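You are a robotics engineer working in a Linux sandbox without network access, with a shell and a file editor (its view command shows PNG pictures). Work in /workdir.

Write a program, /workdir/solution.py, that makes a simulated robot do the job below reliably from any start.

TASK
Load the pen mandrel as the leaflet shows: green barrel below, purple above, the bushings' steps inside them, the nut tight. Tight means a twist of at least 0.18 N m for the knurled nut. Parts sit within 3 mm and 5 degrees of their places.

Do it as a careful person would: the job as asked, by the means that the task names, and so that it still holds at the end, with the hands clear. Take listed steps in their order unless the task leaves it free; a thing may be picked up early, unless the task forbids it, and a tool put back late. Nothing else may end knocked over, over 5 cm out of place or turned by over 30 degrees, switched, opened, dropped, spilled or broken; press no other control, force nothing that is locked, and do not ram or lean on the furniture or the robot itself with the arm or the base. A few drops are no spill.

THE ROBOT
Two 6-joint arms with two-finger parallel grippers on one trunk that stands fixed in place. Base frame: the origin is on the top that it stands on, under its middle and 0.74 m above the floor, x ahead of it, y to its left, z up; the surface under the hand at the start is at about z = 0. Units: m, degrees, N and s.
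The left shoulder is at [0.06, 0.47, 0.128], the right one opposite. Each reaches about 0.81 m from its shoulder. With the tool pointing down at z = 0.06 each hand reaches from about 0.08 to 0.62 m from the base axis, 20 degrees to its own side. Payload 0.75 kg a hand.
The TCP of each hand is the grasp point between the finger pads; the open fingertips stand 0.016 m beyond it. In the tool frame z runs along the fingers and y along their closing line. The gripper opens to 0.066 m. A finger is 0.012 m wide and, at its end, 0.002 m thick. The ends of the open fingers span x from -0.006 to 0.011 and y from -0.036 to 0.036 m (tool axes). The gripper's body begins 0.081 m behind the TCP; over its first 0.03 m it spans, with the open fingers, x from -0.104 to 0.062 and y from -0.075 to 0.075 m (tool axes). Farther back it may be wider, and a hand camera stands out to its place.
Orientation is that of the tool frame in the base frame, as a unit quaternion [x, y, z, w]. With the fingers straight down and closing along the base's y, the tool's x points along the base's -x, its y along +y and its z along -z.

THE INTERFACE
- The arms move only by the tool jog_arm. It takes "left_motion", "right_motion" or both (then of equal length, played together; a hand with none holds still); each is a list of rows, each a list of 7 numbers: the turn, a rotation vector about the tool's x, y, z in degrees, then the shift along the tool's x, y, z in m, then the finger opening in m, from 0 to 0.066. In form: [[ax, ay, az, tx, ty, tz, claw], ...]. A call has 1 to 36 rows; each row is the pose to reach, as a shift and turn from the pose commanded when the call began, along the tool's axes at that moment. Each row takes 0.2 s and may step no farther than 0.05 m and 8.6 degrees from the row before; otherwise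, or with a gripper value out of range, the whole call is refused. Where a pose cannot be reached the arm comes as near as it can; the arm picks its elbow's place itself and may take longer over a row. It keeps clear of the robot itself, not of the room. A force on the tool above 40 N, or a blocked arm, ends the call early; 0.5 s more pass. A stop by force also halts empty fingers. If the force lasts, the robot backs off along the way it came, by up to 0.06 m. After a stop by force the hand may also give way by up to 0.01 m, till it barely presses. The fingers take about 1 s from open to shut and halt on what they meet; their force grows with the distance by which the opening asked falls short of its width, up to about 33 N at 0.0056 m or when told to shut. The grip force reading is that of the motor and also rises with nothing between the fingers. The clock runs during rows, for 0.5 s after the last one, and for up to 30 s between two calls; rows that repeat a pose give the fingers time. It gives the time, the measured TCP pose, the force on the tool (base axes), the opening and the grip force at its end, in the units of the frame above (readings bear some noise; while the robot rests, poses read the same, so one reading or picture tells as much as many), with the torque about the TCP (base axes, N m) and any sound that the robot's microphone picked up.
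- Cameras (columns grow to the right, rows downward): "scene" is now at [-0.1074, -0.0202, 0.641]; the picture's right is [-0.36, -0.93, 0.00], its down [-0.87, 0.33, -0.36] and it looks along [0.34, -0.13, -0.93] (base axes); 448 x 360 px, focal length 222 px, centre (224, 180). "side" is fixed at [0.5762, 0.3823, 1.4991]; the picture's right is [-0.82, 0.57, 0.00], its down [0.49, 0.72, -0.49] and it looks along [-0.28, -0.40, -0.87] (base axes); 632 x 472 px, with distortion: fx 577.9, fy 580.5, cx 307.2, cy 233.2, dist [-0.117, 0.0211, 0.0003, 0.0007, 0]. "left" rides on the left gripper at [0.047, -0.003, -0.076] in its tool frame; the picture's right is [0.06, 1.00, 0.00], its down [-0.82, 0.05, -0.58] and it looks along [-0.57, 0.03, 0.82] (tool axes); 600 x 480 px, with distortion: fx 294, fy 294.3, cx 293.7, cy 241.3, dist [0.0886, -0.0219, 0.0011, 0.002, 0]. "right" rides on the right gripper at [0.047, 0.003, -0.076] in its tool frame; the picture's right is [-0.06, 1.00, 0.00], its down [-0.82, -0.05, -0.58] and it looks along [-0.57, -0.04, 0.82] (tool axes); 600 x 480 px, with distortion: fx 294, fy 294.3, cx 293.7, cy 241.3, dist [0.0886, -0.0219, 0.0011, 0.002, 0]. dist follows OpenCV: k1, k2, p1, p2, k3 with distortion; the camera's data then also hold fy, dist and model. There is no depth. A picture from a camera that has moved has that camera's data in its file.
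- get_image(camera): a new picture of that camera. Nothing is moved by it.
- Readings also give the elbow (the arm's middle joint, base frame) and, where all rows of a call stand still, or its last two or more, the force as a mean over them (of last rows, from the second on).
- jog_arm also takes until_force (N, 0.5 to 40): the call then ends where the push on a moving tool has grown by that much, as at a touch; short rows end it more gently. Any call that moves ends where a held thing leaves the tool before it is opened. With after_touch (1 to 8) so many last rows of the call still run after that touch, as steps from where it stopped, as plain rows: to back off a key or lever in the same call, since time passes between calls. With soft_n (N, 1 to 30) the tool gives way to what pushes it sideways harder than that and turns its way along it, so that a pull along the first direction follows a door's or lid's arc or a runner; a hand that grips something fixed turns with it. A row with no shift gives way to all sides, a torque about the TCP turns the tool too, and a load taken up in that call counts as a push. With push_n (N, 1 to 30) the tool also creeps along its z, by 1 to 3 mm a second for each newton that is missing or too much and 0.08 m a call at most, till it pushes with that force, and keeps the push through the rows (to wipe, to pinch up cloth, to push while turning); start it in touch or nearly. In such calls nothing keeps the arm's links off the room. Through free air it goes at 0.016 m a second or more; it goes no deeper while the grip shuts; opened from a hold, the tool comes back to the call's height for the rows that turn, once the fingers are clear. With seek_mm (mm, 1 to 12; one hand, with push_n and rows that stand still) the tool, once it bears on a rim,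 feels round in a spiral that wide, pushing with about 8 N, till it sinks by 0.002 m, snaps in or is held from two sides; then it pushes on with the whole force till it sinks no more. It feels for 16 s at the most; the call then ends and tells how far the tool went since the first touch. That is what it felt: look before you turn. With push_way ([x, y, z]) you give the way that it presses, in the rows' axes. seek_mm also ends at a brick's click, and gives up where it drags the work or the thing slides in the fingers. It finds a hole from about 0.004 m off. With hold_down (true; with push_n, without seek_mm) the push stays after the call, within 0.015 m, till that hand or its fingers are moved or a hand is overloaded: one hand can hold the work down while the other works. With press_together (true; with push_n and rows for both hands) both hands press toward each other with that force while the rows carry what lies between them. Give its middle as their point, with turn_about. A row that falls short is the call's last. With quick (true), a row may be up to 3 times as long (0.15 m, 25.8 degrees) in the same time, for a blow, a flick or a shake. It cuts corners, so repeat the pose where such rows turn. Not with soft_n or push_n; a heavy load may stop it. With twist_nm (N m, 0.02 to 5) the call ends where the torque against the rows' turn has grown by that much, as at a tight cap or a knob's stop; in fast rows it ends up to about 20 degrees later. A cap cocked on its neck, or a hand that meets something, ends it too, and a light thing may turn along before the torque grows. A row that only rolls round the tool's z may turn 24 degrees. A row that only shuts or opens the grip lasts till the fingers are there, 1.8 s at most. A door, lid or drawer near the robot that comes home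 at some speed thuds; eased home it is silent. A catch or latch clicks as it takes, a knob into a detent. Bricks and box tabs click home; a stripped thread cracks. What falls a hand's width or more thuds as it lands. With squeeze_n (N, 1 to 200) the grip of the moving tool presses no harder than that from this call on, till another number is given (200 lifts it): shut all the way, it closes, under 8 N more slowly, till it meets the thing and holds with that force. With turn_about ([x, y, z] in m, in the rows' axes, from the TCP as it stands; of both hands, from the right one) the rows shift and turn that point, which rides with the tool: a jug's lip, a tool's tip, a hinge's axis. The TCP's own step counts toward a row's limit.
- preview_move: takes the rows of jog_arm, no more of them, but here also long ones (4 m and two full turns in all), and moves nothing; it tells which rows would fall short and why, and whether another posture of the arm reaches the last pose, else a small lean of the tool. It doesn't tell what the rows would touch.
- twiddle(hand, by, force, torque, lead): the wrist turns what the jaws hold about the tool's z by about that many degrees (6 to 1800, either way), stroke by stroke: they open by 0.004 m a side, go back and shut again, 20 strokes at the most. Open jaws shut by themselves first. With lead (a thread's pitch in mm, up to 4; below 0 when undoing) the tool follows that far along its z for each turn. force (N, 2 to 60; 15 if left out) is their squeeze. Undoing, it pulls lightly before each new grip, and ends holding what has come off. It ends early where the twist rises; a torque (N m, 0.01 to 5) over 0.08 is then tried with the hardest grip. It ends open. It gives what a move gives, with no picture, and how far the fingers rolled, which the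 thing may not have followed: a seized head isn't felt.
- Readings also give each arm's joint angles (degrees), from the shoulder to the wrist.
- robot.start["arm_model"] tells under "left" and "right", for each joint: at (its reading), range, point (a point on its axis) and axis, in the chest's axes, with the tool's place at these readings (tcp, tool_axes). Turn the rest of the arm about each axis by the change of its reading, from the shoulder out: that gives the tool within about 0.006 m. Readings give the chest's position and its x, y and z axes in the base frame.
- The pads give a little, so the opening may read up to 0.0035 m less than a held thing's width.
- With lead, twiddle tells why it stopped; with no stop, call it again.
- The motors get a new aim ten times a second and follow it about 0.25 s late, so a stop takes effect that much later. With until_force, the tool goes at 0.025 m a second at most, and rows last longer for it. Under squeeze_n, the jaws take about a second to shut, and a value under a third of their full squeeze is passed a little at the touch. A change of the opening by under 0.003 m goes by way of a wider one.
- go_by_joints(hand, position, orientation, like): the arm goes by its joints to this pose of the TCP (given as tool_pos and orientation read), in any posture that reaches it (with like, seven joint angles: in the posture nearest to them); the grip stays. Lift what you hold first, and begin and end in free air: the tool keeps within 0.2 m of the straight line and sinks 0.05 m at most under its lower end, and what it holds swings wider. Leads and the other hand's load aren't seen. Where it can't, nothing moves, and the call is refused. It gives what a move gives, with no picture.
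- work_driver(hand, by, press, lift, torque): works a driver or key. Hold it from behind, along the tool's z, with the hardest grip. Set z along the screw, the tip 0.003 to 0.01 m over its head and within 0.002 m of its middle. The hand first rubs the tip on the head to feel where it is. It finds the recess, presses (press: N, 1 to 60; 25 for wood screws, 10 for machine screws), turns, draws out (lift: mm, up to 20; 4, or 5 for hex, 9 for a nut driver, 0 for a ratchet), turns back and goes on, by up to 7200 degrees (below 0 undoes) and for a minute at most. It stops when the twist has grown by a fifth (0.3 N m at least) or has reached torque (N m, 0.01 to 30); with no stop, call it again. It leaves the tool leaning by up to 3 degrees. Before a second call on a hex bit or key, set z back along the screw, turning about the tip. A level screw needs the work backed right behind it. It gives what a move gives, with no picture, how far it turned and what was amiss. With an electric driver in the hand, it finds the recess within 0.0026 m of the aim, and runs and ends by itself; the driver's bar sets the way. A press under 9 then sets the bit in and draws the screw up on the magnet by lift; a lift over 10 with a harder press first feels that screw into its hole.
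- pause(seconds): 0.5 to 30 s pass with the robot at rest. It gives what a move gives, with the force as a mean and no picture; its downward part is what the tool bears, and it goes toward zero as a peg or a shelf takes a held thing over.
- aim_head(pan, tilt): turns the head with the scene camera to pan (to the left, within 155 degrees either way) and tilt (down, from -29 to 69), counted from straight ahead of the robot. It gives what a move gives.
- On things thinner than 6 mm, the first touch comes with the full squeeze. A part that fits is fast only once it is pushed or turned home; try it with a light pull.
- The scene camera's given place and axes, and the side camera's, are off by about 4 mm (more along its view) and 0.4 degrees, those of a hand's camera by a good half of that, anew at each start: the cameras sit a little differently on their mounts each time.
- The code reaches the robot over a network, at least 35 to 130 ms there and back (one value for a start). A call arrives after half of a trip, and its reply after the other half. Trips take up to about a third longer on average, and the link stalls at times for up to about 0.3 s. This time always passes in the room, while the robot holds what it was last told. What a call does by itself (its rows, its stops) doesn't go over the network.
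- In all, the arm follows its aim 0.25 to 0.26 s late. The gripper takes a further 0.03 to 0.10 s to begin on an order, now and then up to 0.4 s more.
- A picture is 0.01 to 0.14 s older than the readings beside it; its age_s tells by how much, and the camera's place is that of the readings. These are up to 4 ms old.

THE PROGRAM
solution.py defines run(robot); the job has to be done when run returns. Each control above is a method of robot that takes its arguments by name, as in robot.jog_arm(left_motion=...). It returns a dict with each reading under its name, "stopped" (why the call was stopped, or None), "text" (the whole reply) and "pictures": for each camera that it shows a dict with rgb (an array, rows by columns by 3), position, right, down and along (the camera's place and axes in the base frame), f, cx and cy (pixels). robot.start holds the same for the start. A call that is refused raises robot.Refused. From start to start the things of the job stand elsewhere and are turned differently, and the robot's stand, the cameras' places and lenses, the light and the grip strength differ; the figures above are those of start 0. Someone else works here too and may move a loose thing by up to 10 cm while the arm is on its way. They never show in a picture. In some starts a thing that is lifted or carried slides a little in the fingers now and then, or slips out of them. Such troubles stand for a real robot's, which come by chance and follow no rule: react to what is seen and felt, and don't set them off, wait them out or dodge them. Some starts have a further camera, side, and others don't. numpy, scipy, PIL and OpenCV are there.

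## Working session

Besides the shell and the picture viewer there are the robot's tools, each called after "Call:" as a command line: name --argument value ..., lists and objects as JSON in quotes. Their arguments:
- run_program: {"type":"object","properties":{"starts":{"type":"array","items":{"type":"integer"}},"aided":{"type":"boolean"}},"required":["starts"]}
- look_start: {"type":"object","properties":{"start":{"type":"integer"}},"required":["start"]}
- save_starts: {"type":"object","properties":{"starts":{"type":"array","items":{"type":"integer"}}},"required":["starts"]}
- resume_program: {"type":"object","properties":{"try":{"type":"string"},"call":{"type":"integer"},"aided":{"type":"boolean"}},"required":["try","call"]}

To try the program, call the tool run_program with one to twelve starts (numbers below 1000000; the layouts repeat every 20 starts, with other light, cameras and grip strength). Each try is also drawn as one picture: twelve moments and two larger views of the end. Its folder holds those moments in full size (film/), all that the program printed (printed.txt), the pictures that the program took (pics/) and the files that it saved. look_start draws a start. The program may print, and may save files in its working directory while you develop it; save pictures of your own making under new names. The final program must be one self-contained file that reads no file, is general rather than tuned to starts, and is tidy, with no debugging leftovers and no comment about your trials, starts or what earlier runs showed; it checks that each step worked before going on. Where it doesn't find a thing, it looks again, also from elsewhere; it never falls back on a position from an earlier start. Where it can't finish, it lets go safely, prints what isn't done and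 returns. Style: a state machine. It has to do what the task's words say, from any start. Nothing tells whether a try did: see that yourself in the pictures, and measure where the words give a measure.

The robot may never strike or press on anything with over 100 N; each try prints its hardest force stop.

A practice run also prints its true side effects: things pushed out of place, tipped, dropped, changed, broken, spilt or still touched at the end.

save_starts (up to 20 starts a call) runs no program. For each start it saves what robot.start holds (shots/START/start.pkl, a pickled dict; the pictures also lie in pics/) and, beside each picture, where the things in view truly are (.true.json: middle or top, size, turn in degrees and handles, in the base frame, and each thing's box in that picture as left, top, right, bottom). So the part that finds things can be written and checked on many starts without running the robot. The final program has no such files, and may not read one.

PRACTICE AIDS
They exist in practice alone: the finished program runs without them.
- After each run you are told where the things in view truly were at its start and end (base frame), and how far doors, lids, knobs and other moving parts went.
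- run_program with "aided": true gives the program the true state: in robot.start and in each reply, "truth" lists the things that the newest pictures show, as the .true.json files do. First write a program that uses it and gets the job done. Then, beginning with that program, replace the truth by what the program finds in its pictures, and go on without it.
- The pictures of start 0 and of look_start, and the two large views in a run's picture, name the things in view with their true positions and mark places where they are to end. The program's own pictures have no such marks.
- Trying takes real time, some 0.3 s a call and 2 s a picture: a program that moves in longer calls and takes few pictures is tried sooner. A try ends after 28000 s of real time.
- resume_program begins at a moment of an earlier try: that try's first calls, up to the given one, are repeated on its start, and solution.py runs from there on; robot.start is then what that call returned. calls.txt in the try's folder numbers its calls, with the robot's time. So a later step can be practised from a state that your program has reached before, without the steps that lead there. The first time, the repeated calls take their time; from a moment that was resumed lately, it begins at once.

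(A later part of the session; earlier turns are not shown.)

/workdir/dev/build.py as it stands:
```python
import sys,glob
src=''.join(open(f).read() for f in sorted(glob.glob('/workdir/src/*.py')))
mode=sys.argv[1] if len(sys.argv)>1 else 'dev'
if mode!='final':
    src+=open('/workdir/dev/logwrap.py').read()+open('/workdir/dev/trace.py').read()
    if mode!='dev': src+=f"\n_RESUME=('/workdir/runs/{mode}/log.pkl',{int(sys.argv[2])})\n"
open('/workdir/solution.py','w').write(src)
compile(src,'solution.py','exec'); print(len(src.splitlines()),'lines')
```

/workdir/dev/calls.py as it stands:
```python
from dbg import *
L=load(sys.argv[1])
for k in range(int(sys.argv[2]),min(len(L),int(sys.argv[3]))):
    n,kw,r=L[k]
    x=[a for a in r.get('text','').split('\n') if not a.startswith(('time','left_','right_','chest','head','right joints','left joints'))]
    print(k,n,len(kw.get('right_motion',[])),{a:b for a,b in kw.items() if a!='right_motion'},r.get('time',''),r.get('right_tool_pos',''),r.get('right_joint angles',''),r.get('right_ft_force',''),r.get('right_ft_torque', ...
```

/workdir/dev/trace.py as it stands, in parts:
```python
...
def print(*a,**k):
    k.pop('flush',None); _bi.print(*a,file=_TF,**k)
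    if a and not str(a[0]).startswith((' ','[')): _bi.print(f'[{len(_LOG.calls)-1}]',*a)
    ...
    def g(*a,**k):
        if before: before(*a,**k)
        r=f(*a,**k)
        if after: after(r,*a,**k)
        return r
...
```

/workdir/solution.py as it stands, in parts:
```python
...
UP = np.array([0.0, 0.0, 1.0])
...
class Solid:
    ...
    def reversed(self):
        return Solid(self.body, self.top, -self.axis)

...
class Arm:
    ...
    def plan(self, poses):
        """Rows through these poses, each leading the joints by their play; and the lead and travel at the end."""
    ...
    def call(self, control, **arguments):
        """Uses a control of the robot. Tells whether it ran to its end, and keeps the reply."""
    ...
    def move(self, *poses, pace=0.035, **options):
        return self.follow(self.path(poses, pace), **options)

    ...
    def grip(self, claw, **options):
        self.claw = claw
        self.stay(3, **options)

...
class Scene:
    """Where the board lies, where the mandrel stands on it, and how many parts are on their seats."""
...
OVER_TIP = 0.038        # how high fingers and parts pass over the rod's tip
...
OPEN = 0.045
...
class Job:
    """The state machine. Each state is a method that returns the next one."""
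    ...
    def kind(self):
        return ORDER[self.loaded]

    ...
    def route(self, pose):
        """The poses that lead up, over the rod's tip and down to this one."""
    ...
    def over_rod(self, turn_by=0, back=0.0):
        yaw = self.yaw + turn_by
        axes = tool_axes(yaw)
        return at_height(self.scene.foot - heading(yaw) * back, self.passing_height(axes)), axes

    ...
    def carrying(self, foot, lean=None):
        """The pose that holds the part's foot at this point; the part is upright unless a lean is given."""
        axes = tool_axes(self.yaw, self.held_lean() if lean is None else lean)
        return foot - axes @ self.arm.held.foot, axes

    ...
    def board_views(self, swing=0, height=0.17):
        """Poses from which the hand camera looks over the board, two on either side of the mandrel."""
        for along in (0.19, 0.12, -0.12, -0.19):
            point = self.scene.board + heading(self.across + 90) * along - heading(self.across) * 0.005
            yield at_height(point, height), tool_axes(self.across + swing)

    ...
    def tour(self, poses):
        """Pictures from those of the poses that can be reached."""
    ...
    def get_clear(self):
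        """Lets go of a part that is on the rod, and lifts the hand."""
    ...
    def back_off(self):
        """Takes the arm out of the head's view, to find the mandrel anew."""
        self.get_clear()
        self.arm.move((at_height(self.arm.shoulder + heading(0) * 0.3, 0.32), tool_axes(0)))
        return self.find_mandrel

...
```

Call:
run_program --starts '[132,133,134,135,136,137,138,139,140,141,142,143]'

```text
start 132: the program ran to its end; ended at 725 s after 524 calls; force stops 0; side effects: none; picture: runs/029_start132/film.png
truly, at the start (base frame, m): green pen barrel middle [0.235, -0.37, 0.041], turned 90.0 degrees; purple pen barrel middle [0.235, -0.09, 0.036], turned 90.0 degrees; knurled nut middle [0.2, -0.46, 0.023], turned -90.0 degrees; mandrel leaflet middle [0.432, -0.263, 0.133], turned -89.0 degrees; blue t-shirt middle [0.342, 0.233, 0.031]; mandrel stand middle [0.2, -0.23, 0.126], turned -90.0 degrees; mandrel parts board middle [0.2, -0.23, 0.013], turned -90.0 degrees; folded green t-shirt middle [0.095, 0.195, 0.031], turned -89.0 degrees
truly, at the end (base frame, m): black spacer middle [0.202, -0.234, 0.22], turned 59.0 degrees; end bushing middle [0.201, -0.234, 0.08], turned 123.0 degrees; green pen barrel middle [0.201, -0.233, 0.111], turned 123.0 degrees; double bushing middle [0.201, -0.234, 0.145], turned 57.0 degrees; purple pen barrel middle [0.201, -0.234, 0.174], turned 95.0 degrees; end bushing middle [0.201, -0.234, 0.199], turned 41.0 degrees; black spacer middle [0.201, -0.234, 0.06], turned 123.0 degrees; knurled nut middle [0.202, -0.234, 0.239], turned 24.0 degrees; mandrel stand middle [0.202, -0.234, 0.126], turned -100.0 degrees; blue t-shirt middle [0.342, 0.233, 0.031];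 mandrel parts board middle [0.2, -0.23, 0.013], turned -90.0 degrees; mandrel leaflet middle [0.432, -0.263, 0.133], turned -89.0 degrees; folded green t-shirt middle [0.095, 0.195, 0.031], turned -89.0 degrees

start 133: the program ran to its end; ended at 782 s after 579 calls; force stops 0; side effects: none; picture: runs/029_start133/film.png
truly, at the start (base frame, m): green pen barrel middle [0.235, -0.37, 0.041], turned 90.0 degrees; purple pen barrel middle [0.235, -0.09, 0.036], turned 90.0 degrees; black spacer middle [0.165, -0.34, 0.024], turned 90.0 degrees; knurled nut middle [0.2, -0.46, 0.023], turned -90.0 degrees; mandrel leaflet middle [0.433, -0.316, 0.133], turned -81.0 degrees; blue t-shirt middle [0.342, 0.233, 0.031]; red t-shirt middle [0.668, -0.323, 0.031]; mandrel stand middle [0.2, -0.23, 0.126], turned -90.0 degrees; mandrel parts board middle [0.2, -0.23, 0.013], turned -90.0 degrees; folded green t-shirt middle [0.095, 0.195, 0.031], turned -89.0 degrees; folded green t-shirt middle [0.105, 0.199, 0.01], turned -91.0 degrees
truly, at the end (base frame, m): black spacer middle [0.197, -0.219, 0.22], turned 36.0 degrees; end bushing middle [0.197, -0.218, 0.08], turned 113.0 degrees; green pen barrel middle [0.197, -0.218, 0.111], turned 113.0 degrees; double bushing middle [0.197, -0.218, 0.145], turned 51.0 degrees; purple pen barrel middle [0.197, -0.218, 0.174], turned 77.0 degrees; end bushing middle [0.197, -0.218, 0.199], turned 53.0 degrees; black spacer middle [0.197, -0.218, 0.06], turned 111.0 degrees; knurled nut middle [0.197, -0.218, 0.239], turned 16.0 degrees; mandrel stand middle [0.197, -0.218, 0.126], turned -107.0 degrees; mandrel parts board middle [0.2, -0.23, 0.013], turned -90.0 degrees; blue t-shirt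 middle [0.342, 0.233, 0.031]; mandrel leaflet middle [0.433, -0.316, 0.133], turned -81.0 degrees; folded green t-shirt middle [0.095, 0.195, 0.031], turned -89.0 degrees; folded green t-shirt middle [0.105, 0.199, 0.01], turned -91.0 degrees

start 134: the program ran to its end; ended at 748 s after 517 calls; force stops 0; side effects: none; picture: runs/029_start134/film.png
truly, at the start (base frame, m): black spacer middle [0.165, -0.12, 0.024], turned 90.0 degrees; green pen barrel middle [0.235, -0.37, 0.041], turned 90.0 degrees; double bushing middle [0.165, 0.0, 0.03], turned 90.0 degrees; purple pen barrel middle [0.235, -0.09, 0.036], turned 90.0 degrees; end bushing middle [0.165, -0.06, 0.027], turned 90.0 degrees; black spacer middle [0.165, -0.34, 0.024], turned 90.0 degrees; knurled nut middle [0.2, -0.46, 0.023], turned -90.0 degrees; mandrel leaflet middle [0.405, -0.276, 0.133], turned -86.0 degrees; blue t-shirt middle [0.342, 0.233, 0.031]; red t-shirt middle [0.668, -0.323, 0.031]; mandrel stand middle [0.2, -0.23, 0.126], turned -90.0 degrees; mandrel parts board middle [0.2, -0.23, 0.013], turned -90.0 degrees; folded green t-shirt middle [0.095, 0.195, 0.031], turned -89.0 degrees; folded green t-shirt middle [0.105, 0.199, 0.01], turned -91.0 degrees
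truly, at the end (base frame, m): black spacer middle [0.165, -0.12, 0.024], turned 90.0 degrees; green pen barrel middle [0.2, -0.23, 0.111], turned 131.0 degrees; double bushing middle [-0.023, -0.045, 0.008], turned -167.0 degrees; purple pen barrel middle [0.235, -0.09, 0.036], turned 90.0 degrees; end bushing middle [0.166, -0.06, 0.027], turned 90.0 degrees; black spacer middle [0.2, -0.23, 0.06], turned 132.0 degrees; knurled nut middle [0.2, -0.46, 0.023], turned -90.0 degrees; mandrel stand middle [0.2, -0.23, 0.126], turned -90.0 degrees; blue t-shirt middle [0.342, 0.233, 0.031]; mandrel parts board middle [0.2, -0.23, 0.013], turned -90.0 degrees; mandrel leaflet middle [0.405, -0.276, 0.133], turned -86.0 degrees; folded green t-shirt middle [0.095, 0.195, 0.031], turned -89.0 degrees; folded green t-shirt middle [0.105, 0.199, 0.01], turned -91.0 degrees
the part left the fingers
no double bushing is to be had
no double bushing is to be had
no double bushing is to be had
no double bushing is to be had
no double bushing is to be had
Not done: double bushing, purple barrel, upper end bushing, black spacer, knurled nut

start 135: the program ran to its end; ended at 804 s after 616 calls; force stops 0; side effects: none; picture: runs/029_start135/film.png
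truly, at the start (base frame, m): green pen barrel middle [0.235, -0.37, 0.041], turned 90.0 degrees; purple pen barrel middle [0.235, -0.09, 0.036], turned 90.0 degrees; black spacer middle [0.165, -0.34, 0.024], turned 90.0 degrees; knurled nut middle [0.2, -0.46, 0.023], turned -90.0 degrees; mandrel leaflet middle [0.442, -0.3, 0.133], turned -96.0 degrees; blue t-shirt middle [0.342, 0.233, 0.031]; mandrel stand middle [0.2, -0.23, 0.126], turned -90.0 degrees; red t-shirt middle [0.668, -0.323, 0.031]; mandrel parts board middle [0.2, -0.23, 0.013], turned -90.0 degrees; folded green t-shirt middle [0.095, 0.195, 0.031], turned -89.0 degrees; folded green t-shirt middle [0.105, 0.199, 0.01], turned -91.0 degrees
truly, at the end (base frame, m): black spacer middle [0.203, -0.233, 0.22], turned 70.0 degrees; end bushing middle [0.203, -0.233, 0.08], turned 126.0 degrees; green pen barrel middle [0.203, -0.232, 0.111], turned 126.0 degrees; double bushing middle [0.203, -0.232, 0.145], turned 52.0 degrees; purple pen barrel middle [0.203, -0.233, 0.174], turned 88.0 degrees; end bushing middle [0.203, -0.233, 0.199], turned 67.0 degrees; black spacer middle [0.203, -0.233, 0.06], turned 131.0 degrees; knurled nut middle [0.203, -0.232, 0.239], turned 26.0 degrees; mandrel stand middle [0.203, -0.232, 0.126], turned -94.0 degrees; blue t-shirt middle [0.342, 0.233, 0.031]; mandrel parts board middle [0.2, -0.23, 0.013], turned -90.0 degrees; mandrel leaflet middle [0.442, -0.3, 0.133], turned -96.0 degrees; folded green t-shirt middle [0.095, 0.195, 0.031], turned -89.0 degrees; folded green t-shirt middle [0.105, 0.199, 0.01], turned -91.0 degrees
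the double bushing does not go on the rod

start 136: the program ran to its end; ended at 818 s after 619 calls; force stops 0; side effects: none; picture: runs/029_start136/film.png
truly, at the start (base frame, m): black spacer middle [0.165, -0.12, 0.024], turned 90.0 degrees; green pen barrel middle [0.235, -0.37, 0.041], turned 90.0 degrees; purple pen barrel middle [0.235, -0.09, 0.036], turned 90.0 degrees; black spacer middle [0.165, -0.34, 0.024], turned 90.0 degrees; knurled nut middle [0.2, -0.46, 0.023], turned -90.0 degrees; mandrel leaflet middle [0.441, -0.316, 0.133], turned -87.0 degrees; blue t-shirt middle [0.342, 0.233, 0.031]; mandrel stand middle [0.2, -0.23, 0.126], turned -90.0 degrees; mandrel parts board middle [0.2, -0.23, 0.013], turned -90.0 degrees; folded green t-shirt middle [0.095, 0.195, 0.031], turned -89.0 degrees
truly, at the end (base frame, m): black spacer middle [0.202, -0.232, 0.22], turned 70.0 degrees; end bushing middle [0.202, -0.232, 0.08], turned 111.0 degrees; green pen barrel middle [0.202, -0.232, 0.111], turned 126.0 degrees; double bushing middle [0.202, -0.232, 0.145], turned 64.0 degrees; purple pen barrel middle [0.202, -0.232, 0.174], turned 79.0 degrees; end bushing middle [0.202, -0.232, 0.199], turned 68.0 degrees; black spacer middle [0.201, -0.232, 0.06], turned 119.0 degrees; knurled nut middle [0.202, -0.232, 0.239], turned 27.0 degrees; mandrel stand middle [0.202, -0.232, 0.126], turned -94.0 degrees; blue t-shirt middle [0.342, 0.233, 0.031]; mandrel parts board middle [0.2, -0.23, 0.013], turned -90.0 degrees; mandrel leaflet middle [0.441, -0.316, 0.133], turned -87.0 degrees; folded green t-shirt middle [0.095, 0.195, 0.031], turned -89.0 degrees

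start 137: the program ran to its end; ended at 766 s after 524 calls; force stops 0; side effects: none; picture: runs/029_start137/film.png
truly, at the start (base frame, m): black spacer middle [0.165, -0.12, 0.024], turned 90.0 degrees; green pen barrel middle [0.235, -0.37, 0.041], turned 90.0 degrees; double bushing middle [0.165, 0.0, 0.03], turned 90.0 degrees; purple pen barrel middle [0.235, -0.09, 0.036], turned 90.0 degrees; black spacer middle [0.165, -0.34, 0.024], turned 90.0 degrees; knurled nut middle [0.2, -0.46, 0.023], turned -90.0 degrees; mandrel leaflet middle [0.446, -0.259, 0.133], turned -91.0 degrees; blue t-shirt middle [0.342, 0.233, 0.031]; mandrel stand middle [0.2, -0.23, 0.126], turned -90.0 degrees; mandrel parts board middle [0.2, -0.23, 0.013], turned -90.0 degrees; folded green t-shirt middle [0.095, 0.195, 0.031], turned -89.0 degrees
truly, at the end (base frame, m): black spacer middle [0.198, -0.227, 0.22], turned 70.0 degrees; end bushing middle [0.198, -0.227, 0.08], turned 134.0 degrees; green pen barrel middle [0.198, -0.228, 0.111], turned 136.0 degrees; double bushing middle [0.198, -0.228, 0.145], turned 63.0 degrees; purple pen barrel middle [0.198, -0.228, 0.174], turned 78.0 degrees; end bushing middle [0.198, -0.228, 0.199], turned 67.0 degrees; black spacer middle [0.198, -0.227, 0.06], turned 134.0 degrees; knurled nut middle [0.198, -0.227, 0.239], turned 28.0 degrees; mandrel stand middle [0.198, -0.227, 0.126], turned -94.0 degrees; mandrel parts board middle [0.2, -0.23, 0.013], turned -90.0 degrees; blue t-shirt middle [0.342, 0.233, 0.031]; mandrel leaflet middle [0.446, -0.259, 0.133], turned -91.0 degrees; folded green t-shirt middle [0.095, 0.195, 0.031], turned -89.0 degrees

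start 138: the program ran to its end; ended at 726 s after 519 calls; force stops 0; side effects: none; picture: runs/029_start138/film.png
truly, at the start (base frame, m): black spacer middle [0.165, -0.12, 0.024], turned 90.0 degrees; green pen barrel middle [0.235, -0.37, 0.041], turned 90.0 degrees; double bushing middle [0.165, 0.0, 0.03], turned 90.0 degrees; purple pen barrel middle [0.235, -0.09, 0.036], turned 90.0 degrees; end bushing middle [0.165, -0.06, 0.027], turned 90.0 degrees; black spacer middle [0.165, -0.34, 0.024], turned 90.0 degrees; knurled nut middle [0.2, -0.46, 0.023], turned -90.0 degrees; mandrel leaflet middle [0.432, -0.292, 0.133], turned -82.0 degrees; blue t-shirt middle [0.342, 0.233, 0.031]; mandrel stand middle [0.2, -0.23, 0.126], turned -90.0 degrees; mandrel parts board middle [0.2, -0.23, 0.013], turned -90.0 degrees; folded green t-shirt middle [0.095, 0.195, 0.031], turned -89.0 degrees
truly, at the end (base frame, m): black spacer middle [0.201, -0.228, 0.226], turned 131.0 degrees; green pen barrel middle [0.201, -0.228, 0.111], turned 132.0 degrees; purple pen barrel middle [0.201, -0.229, 0.174], turned 87.0 degrees; end bushing middle [0.201, -0.228, 0.206], turned -13.0 degrees; knurled nut middle [0.2, -0.459, 0.023], turned -90.0 degrees; mandrel stand middle [0.201, -0.229, 0.126], turned -89.0 degrees; mandrel parts board middle [0.2, -0.229, 0.013], turned -90.0 degrees; blue t-shirt middle [0.342, 0.233, 0.031]; mandrel leaflet middle [0.432, -0.292, 0.133], turned -82.0 degrees; folded green t-shirt middle [0.095, 0.195, 0.031], turned -89.0 degrees; folded green t-shirt middle [0.105, 0.199, 0.01], turned -91.0 degrees
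the part left the fingers
the black spacer does not go down to its seat
Not done: black spacer, knurled nut

start 139: the program ran to its end; ended at 790 s after 642 calls; force stops 0; side effects: none; picture: runs/029_start139/film.png
truly, at the start (base frame, m): green pen barrel middle [0.235, -0.37, 0.041], turned 90.0 degrees; purple pen barrel middle [0.235, -0.09, 0.036], turned 90.0 degrees; knurled nut middle [0.2, -0.46, 0.023], turned -90.0 degrees; mandrel leaflet middle [0.413, -0.285, 0.133], turned -91.0 degrees; blue t-shirt middle [0.342, 0.233, 0.031]; mandrel stand middle [0.2, -0.23, 0.126], turned -90.0 degrees; mandrel parts board middle [0.2, -0.23, 0.013], turned -90.0 degrees; folded green t-shirt middle [0.095, 0.195, 0.031], turned -89.0 degrees
truly, at the end (base frame, m): black spacer middle [0.203, -0.233, 0.22], turned 70.0 degrees; end bushing middle [0.203, -0.233, 0.08], turned 70.0 degrees; green pen barrel middle [0.203, -0.234, 0.111], turned 127.0 degrees; double bushing middle [0.203, -0.233, 0.145], turned 55.0 degrees; purple pen barrel middle [0.203, -0.233, 0.174], turned 88.0 degrees; end bushing middle [0.203, -0.233, 0.199], turned 61.0 degrees; black spacer middle [0.203, -0.233, 0.06], turned 127.0 degrees; knurled nut middle [0.203, -0.233, 0.239], turned 27.0 degrees; mandrel stand middle [0.203, -0.233, 0.126], turned -95.0 degrees; blue t-shirt middle [0.342, 0.233, 0.031]; mandrel parts board middle [0.2, -0.23, 0.013], turned -90.0 degrees; mandrel leaflet middle [0.413, -0.285, 0.133], turned -91.0 degrees; folded green t-shirt middle [0.095, 0.195, 0.031], turned -89.0 degrees

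start 140: the program ran to its end; ended at 826 s after 661 calls; force stops 0; side effects: none; picture: runs/029_start140/film.png
truly, at the start (base frame, m): black spacer middle [0.165, -0.12, 0.024], turned 90.0 degrees; green pen barrel middle [0.235, -0.37, 0.041], turned 90.0 degrees; double bushing middle [0.165, 0.0, 0.03], turned 90.0 degrees; purple pen barrel middle [0.235, -0.09, 0.036], turned 90.0 degrees; end bushing middle [0.165, -0.06, 0.027], turned 90.0 degrees; black spacer middle [0.165, -0.34, 0.024], turned 90.0 degrees; knurled nut middle [0.2, -0.46, 0.023], turned -90.0 degrees; mandrel leaflet middle [0.423, -0.329, 0.133], turned -91.0 degrees; blue t-shirt middle [0.342, 0.233, 0.031]; red t-shirt middle [0.668, -0.323, 0.031]; mandrel stand middle [0.2, -0.23, 0.126], turned -90.0 degrees; mandrel parts board middle [0.2, -0.23, 0.013], turned -90.0 degrees; folded green t-shirt middle [0.095, 0.195, 0.031], turned -89.0 degrees; folded green t-shirt middle [0.105, 0.199, 0.01], turned -91.0 degrees
truly, at the end (base frame, m): black spacer middle [0.198, -0.228, 0.22], turned 68.0 degrees; end bushing middle [0.198, -0.228, 0.08], turned 92.0 degrees; green pen barrel middle [0.198, -0.228, 0.111], turned 127.0 degrees; double bushing middle [0.198, -0.228, 0.145], turned 62.0 degrees; purple pen barrel middle [0.198, -0.228, 0.174], turned 81.0 degrees; end bushing middle [0.198, -0.228, 0.199], turned 67.0 degrees; black spacer middle [0.199, -0.228, 0.06], turned 128.0 degrees; knurled nut middle [0.199, -0.228, 0.239], turned 28.0 degrees; mandrel stand middle [0.199, -0.228, 0.126], turned -93.0 degrees; blue t-shirt middle [0.342, 0.233, 0.031]; mandrel parts board middle [0.2, -0.23, 0.013], turned -90.0 degrees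; mandrel leaflet middle [0.423, -0.329, 0.133], turned -91.0 degrees; folded green t-shirt middle [0.095, 0.195, 0.031], turned -89.0 degrees; folded green t-shirt middle [0.105, 0.199, 0.01], turned -91.0 degrees

start 141: the program ran to its end; ended at 755 s after 571 calls; force stops 0; side effects: none; picture: runs/029_start141/film.png
truly, at the start (base frame, m): black spacer middle [0.165, -0.12, 0.024], turned 90.0 degrees; end bushing middle [0.165, -0.4, 0.025], turned 90.0 degrees; green pen barrel middle [0.235, -0.37, 0.041], turned 90.0 degrees; double bushing middle [0.165, 0.0, 0.03], turned 90.0 degrees; purple pen barrel middle [0.235, -0.09, 0.036], turned 90.0 degrees; end bushing middle [0.165, -0.06, 0.027], turned 90.0 degrees; black spacer middle [0.165, -0.34, 0.024], turned 90.0 degrees; knurled nut middle [0.2, -0.46, 0.023], turned -90.0 degrees; mandrel leaflet middle [0.404, -0.265, 0.133], turned -93.0 degrees; blue t-shirt middle [0.342, 0.233, 0.031]; mandrel stand middle [0.2, -0.23, 0.126], turned -90.0 degrees; red t-shirt middle [0.668, -0.323, 0.031]; mandrel parts board middle [0.2, -0.23, 0.013], turned -90.0 degrees; folded green t-shirt middle [0.095, 0.195, 0.031], turned -89.0 degrees; folded green t-shirt middle [0.105, 0.199, 0.01], turned -91.0 degrees
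truly, at the end (base frame, m): black spacer middle [0.201, -0.231, 0.22], turned 72.0 degrees; end bushing middle [0.201, -0.231, 0.08], turned 92.0 degrees; green pen barrel middle [0.202, -0.231, 0.111], turned 128.0 degrees; double bushing middle [0.201, -0.231, 0.145], turned 69.0 degrees; purple pen barrel middle [0.201, -0.231, 0.174], turned 81.0 degrees; end bushing middle [0.201, -0.231, 0.199], turned 80.0 degrees; black spacer middle [0.201, -0.231, 0.06], turned 129.0 degrees; knurled nut middle [0.201, -0.231, 0.239], turned 25.0 degrees; mandrel stand middle [0.201, -0.231, 0.126], turned -93.0 degrees; blue t-shirt middle [0.342, 0.233, 0.031]; mandrel parts board middle [0.2, -0.23, 0.013], turned -90.0 degrees; mandrel leaflet middle [0.404, -0.265, 0.133], turned -93.0 degrees; folded green t-shirt middle [0.095, 0.195, 0.031], turned -89.0 degrees; folded green t-shirt middle [0.105, 0.199, 0.01], turned -91.0 degrees

start 142: the program ran to its end; ended at 855 s after 663 calls; force stops 0; side effects: none; picture: runs/029_start142/film.png
truly, at the start (base frame, m): green pen barrel middle [0.235, -0.37, 0.041], turned 90.0 degrees; purple pen barrel middle [0.235, -0.09, 0.036], turned 90.0 degrees; knurled nut middle [0.2, -0.46, 0.023], turned -90.0 degrees; mandrel leaflet middle [0.419, -0.326, 0.133], turned -93.0 degrees; blue t-shirt middle [0.342, 0.233, 0.031]; mandrel stand middle [0.2, -0.23, 0.126], turned -90.0 degrees; mandrel parts board middle [0.2, -0.23, 0.013], turned -90.0 degrees; folded green t-shirt middle [0.095, 0.195, 0.031], turned -89.0 degrees
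truly, at the end (base frame, m): black spacer middle [0.2, -0.229, 0.22], turned 68.0 degrees; end bushing middle [0.2, -0.229, 0.08], turned 90.0 degrees; green pen barrel middle [0.2, -0.229, 0.111], turned 125.0 degrees; double bushing middle [0.2, -0.229, 0.145], turned 65.0 degrees; purple pen barrel middle [0.2, -0.229, 0.174], turned 80.0 degrees; end bushing middle [0.2, -0.229, 0.199], turned 68.0 degrees; black spacer middle [0.2, -0.229, 0.06], turned 126.0 degrees; knurled nut middle [0.2, -0.229, 0.239], turned 28.0 degrees; mandrel stand middle [0.2, -0.229, 0.126], turned -93.0 degrees; blue t-shirt middle [0.342, 0.233, 0.031]; mandrel parts board middle [0.2, -0.23, 0.013], turned -90.0 degrees; mandrel leaflet middle [0.419, -0.326, 0.133], turned -93.0 degrees; folded green t-shirt middle [0.095, 0.195, 0.031], turned -89.0 degrees

start 143: the program ran to its end; ended at 749 s after 510 calls; force stops 0; side effects: none; picture: runs/029_start143/film.png
truly, at the start (base frame, m): black spacer middle [0.165, -0.12, 0.024], turned 90.0 degrees; end bushing middle [0.165, -0.4, 0.025], turned 90.0 degrees; green pen barrel middle [0.235, -0.37, 0.041], turned 90.0 degrees; double bushing middle [0.165, 0.0, 0.03], turned 90.0 degrees; purple pen barrel middle [0.235, -0.09, 0.036], turned 90.0 degrees; black spacer middle [0.165, -0.34, 0.024], turned 90.0 degrees; knurled nut middle [0.2, -0.46, 0.023], turned -90.0 degrees; mandrel leaflet middle [0.439, -0.282, 0.133], turned -95.0 degrees; blue t-shirt middle [0.342, 0.233, 0.031]; mandrel stand middle [0.2, -0.23, 0.126], turned -90.0 degrees; mandrel parts board middle [0.2, -0.23, 0.013], turned -90.0 degrees; folded green t-shirt middle [0.095, 0.195, 0.031], turned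 -89.0 degrees
truly, at the end (base frame, m): black spacer middle [0.204, -0.235, 0.22], turned 68.0 degrees; end bushing middle [0.204, -0.235, 0.08], turned 88.0 degrees; green pen barrel middle [0.204, -0.235, 0.111], turned 124.0 degrees; double bushing middle [0.204, -0.235, 0.145], turned 60.0 degrees; purple pen barrel middle [0.204, -0.235, 0.174], turned 78.0 degrees; end bushing middle [0.204, -0.235, 0.199], turned 64.0 degrees; black spacer middle [0.204, -0.234, 0.06], turned 124.0 degrees; knurled nut middle [0.204, -0.234, 0.239], turned 28.0 degrees; mandrel stand middle [0.204, -0.234, 0.126], turned -97.0 degrees; blue t-shirt middle [0.342, 0.233, 0.031]; mandrel parts board middle [0.2, -0.23, 0.013], turned -90.0 degrees; mandrel leaflet middle [0.439, -0.282, 0.133], turned -95.0 degrees; folded green t-shirt middle [0.095, 0.195, 0.031], turned -89.0 degrees
```

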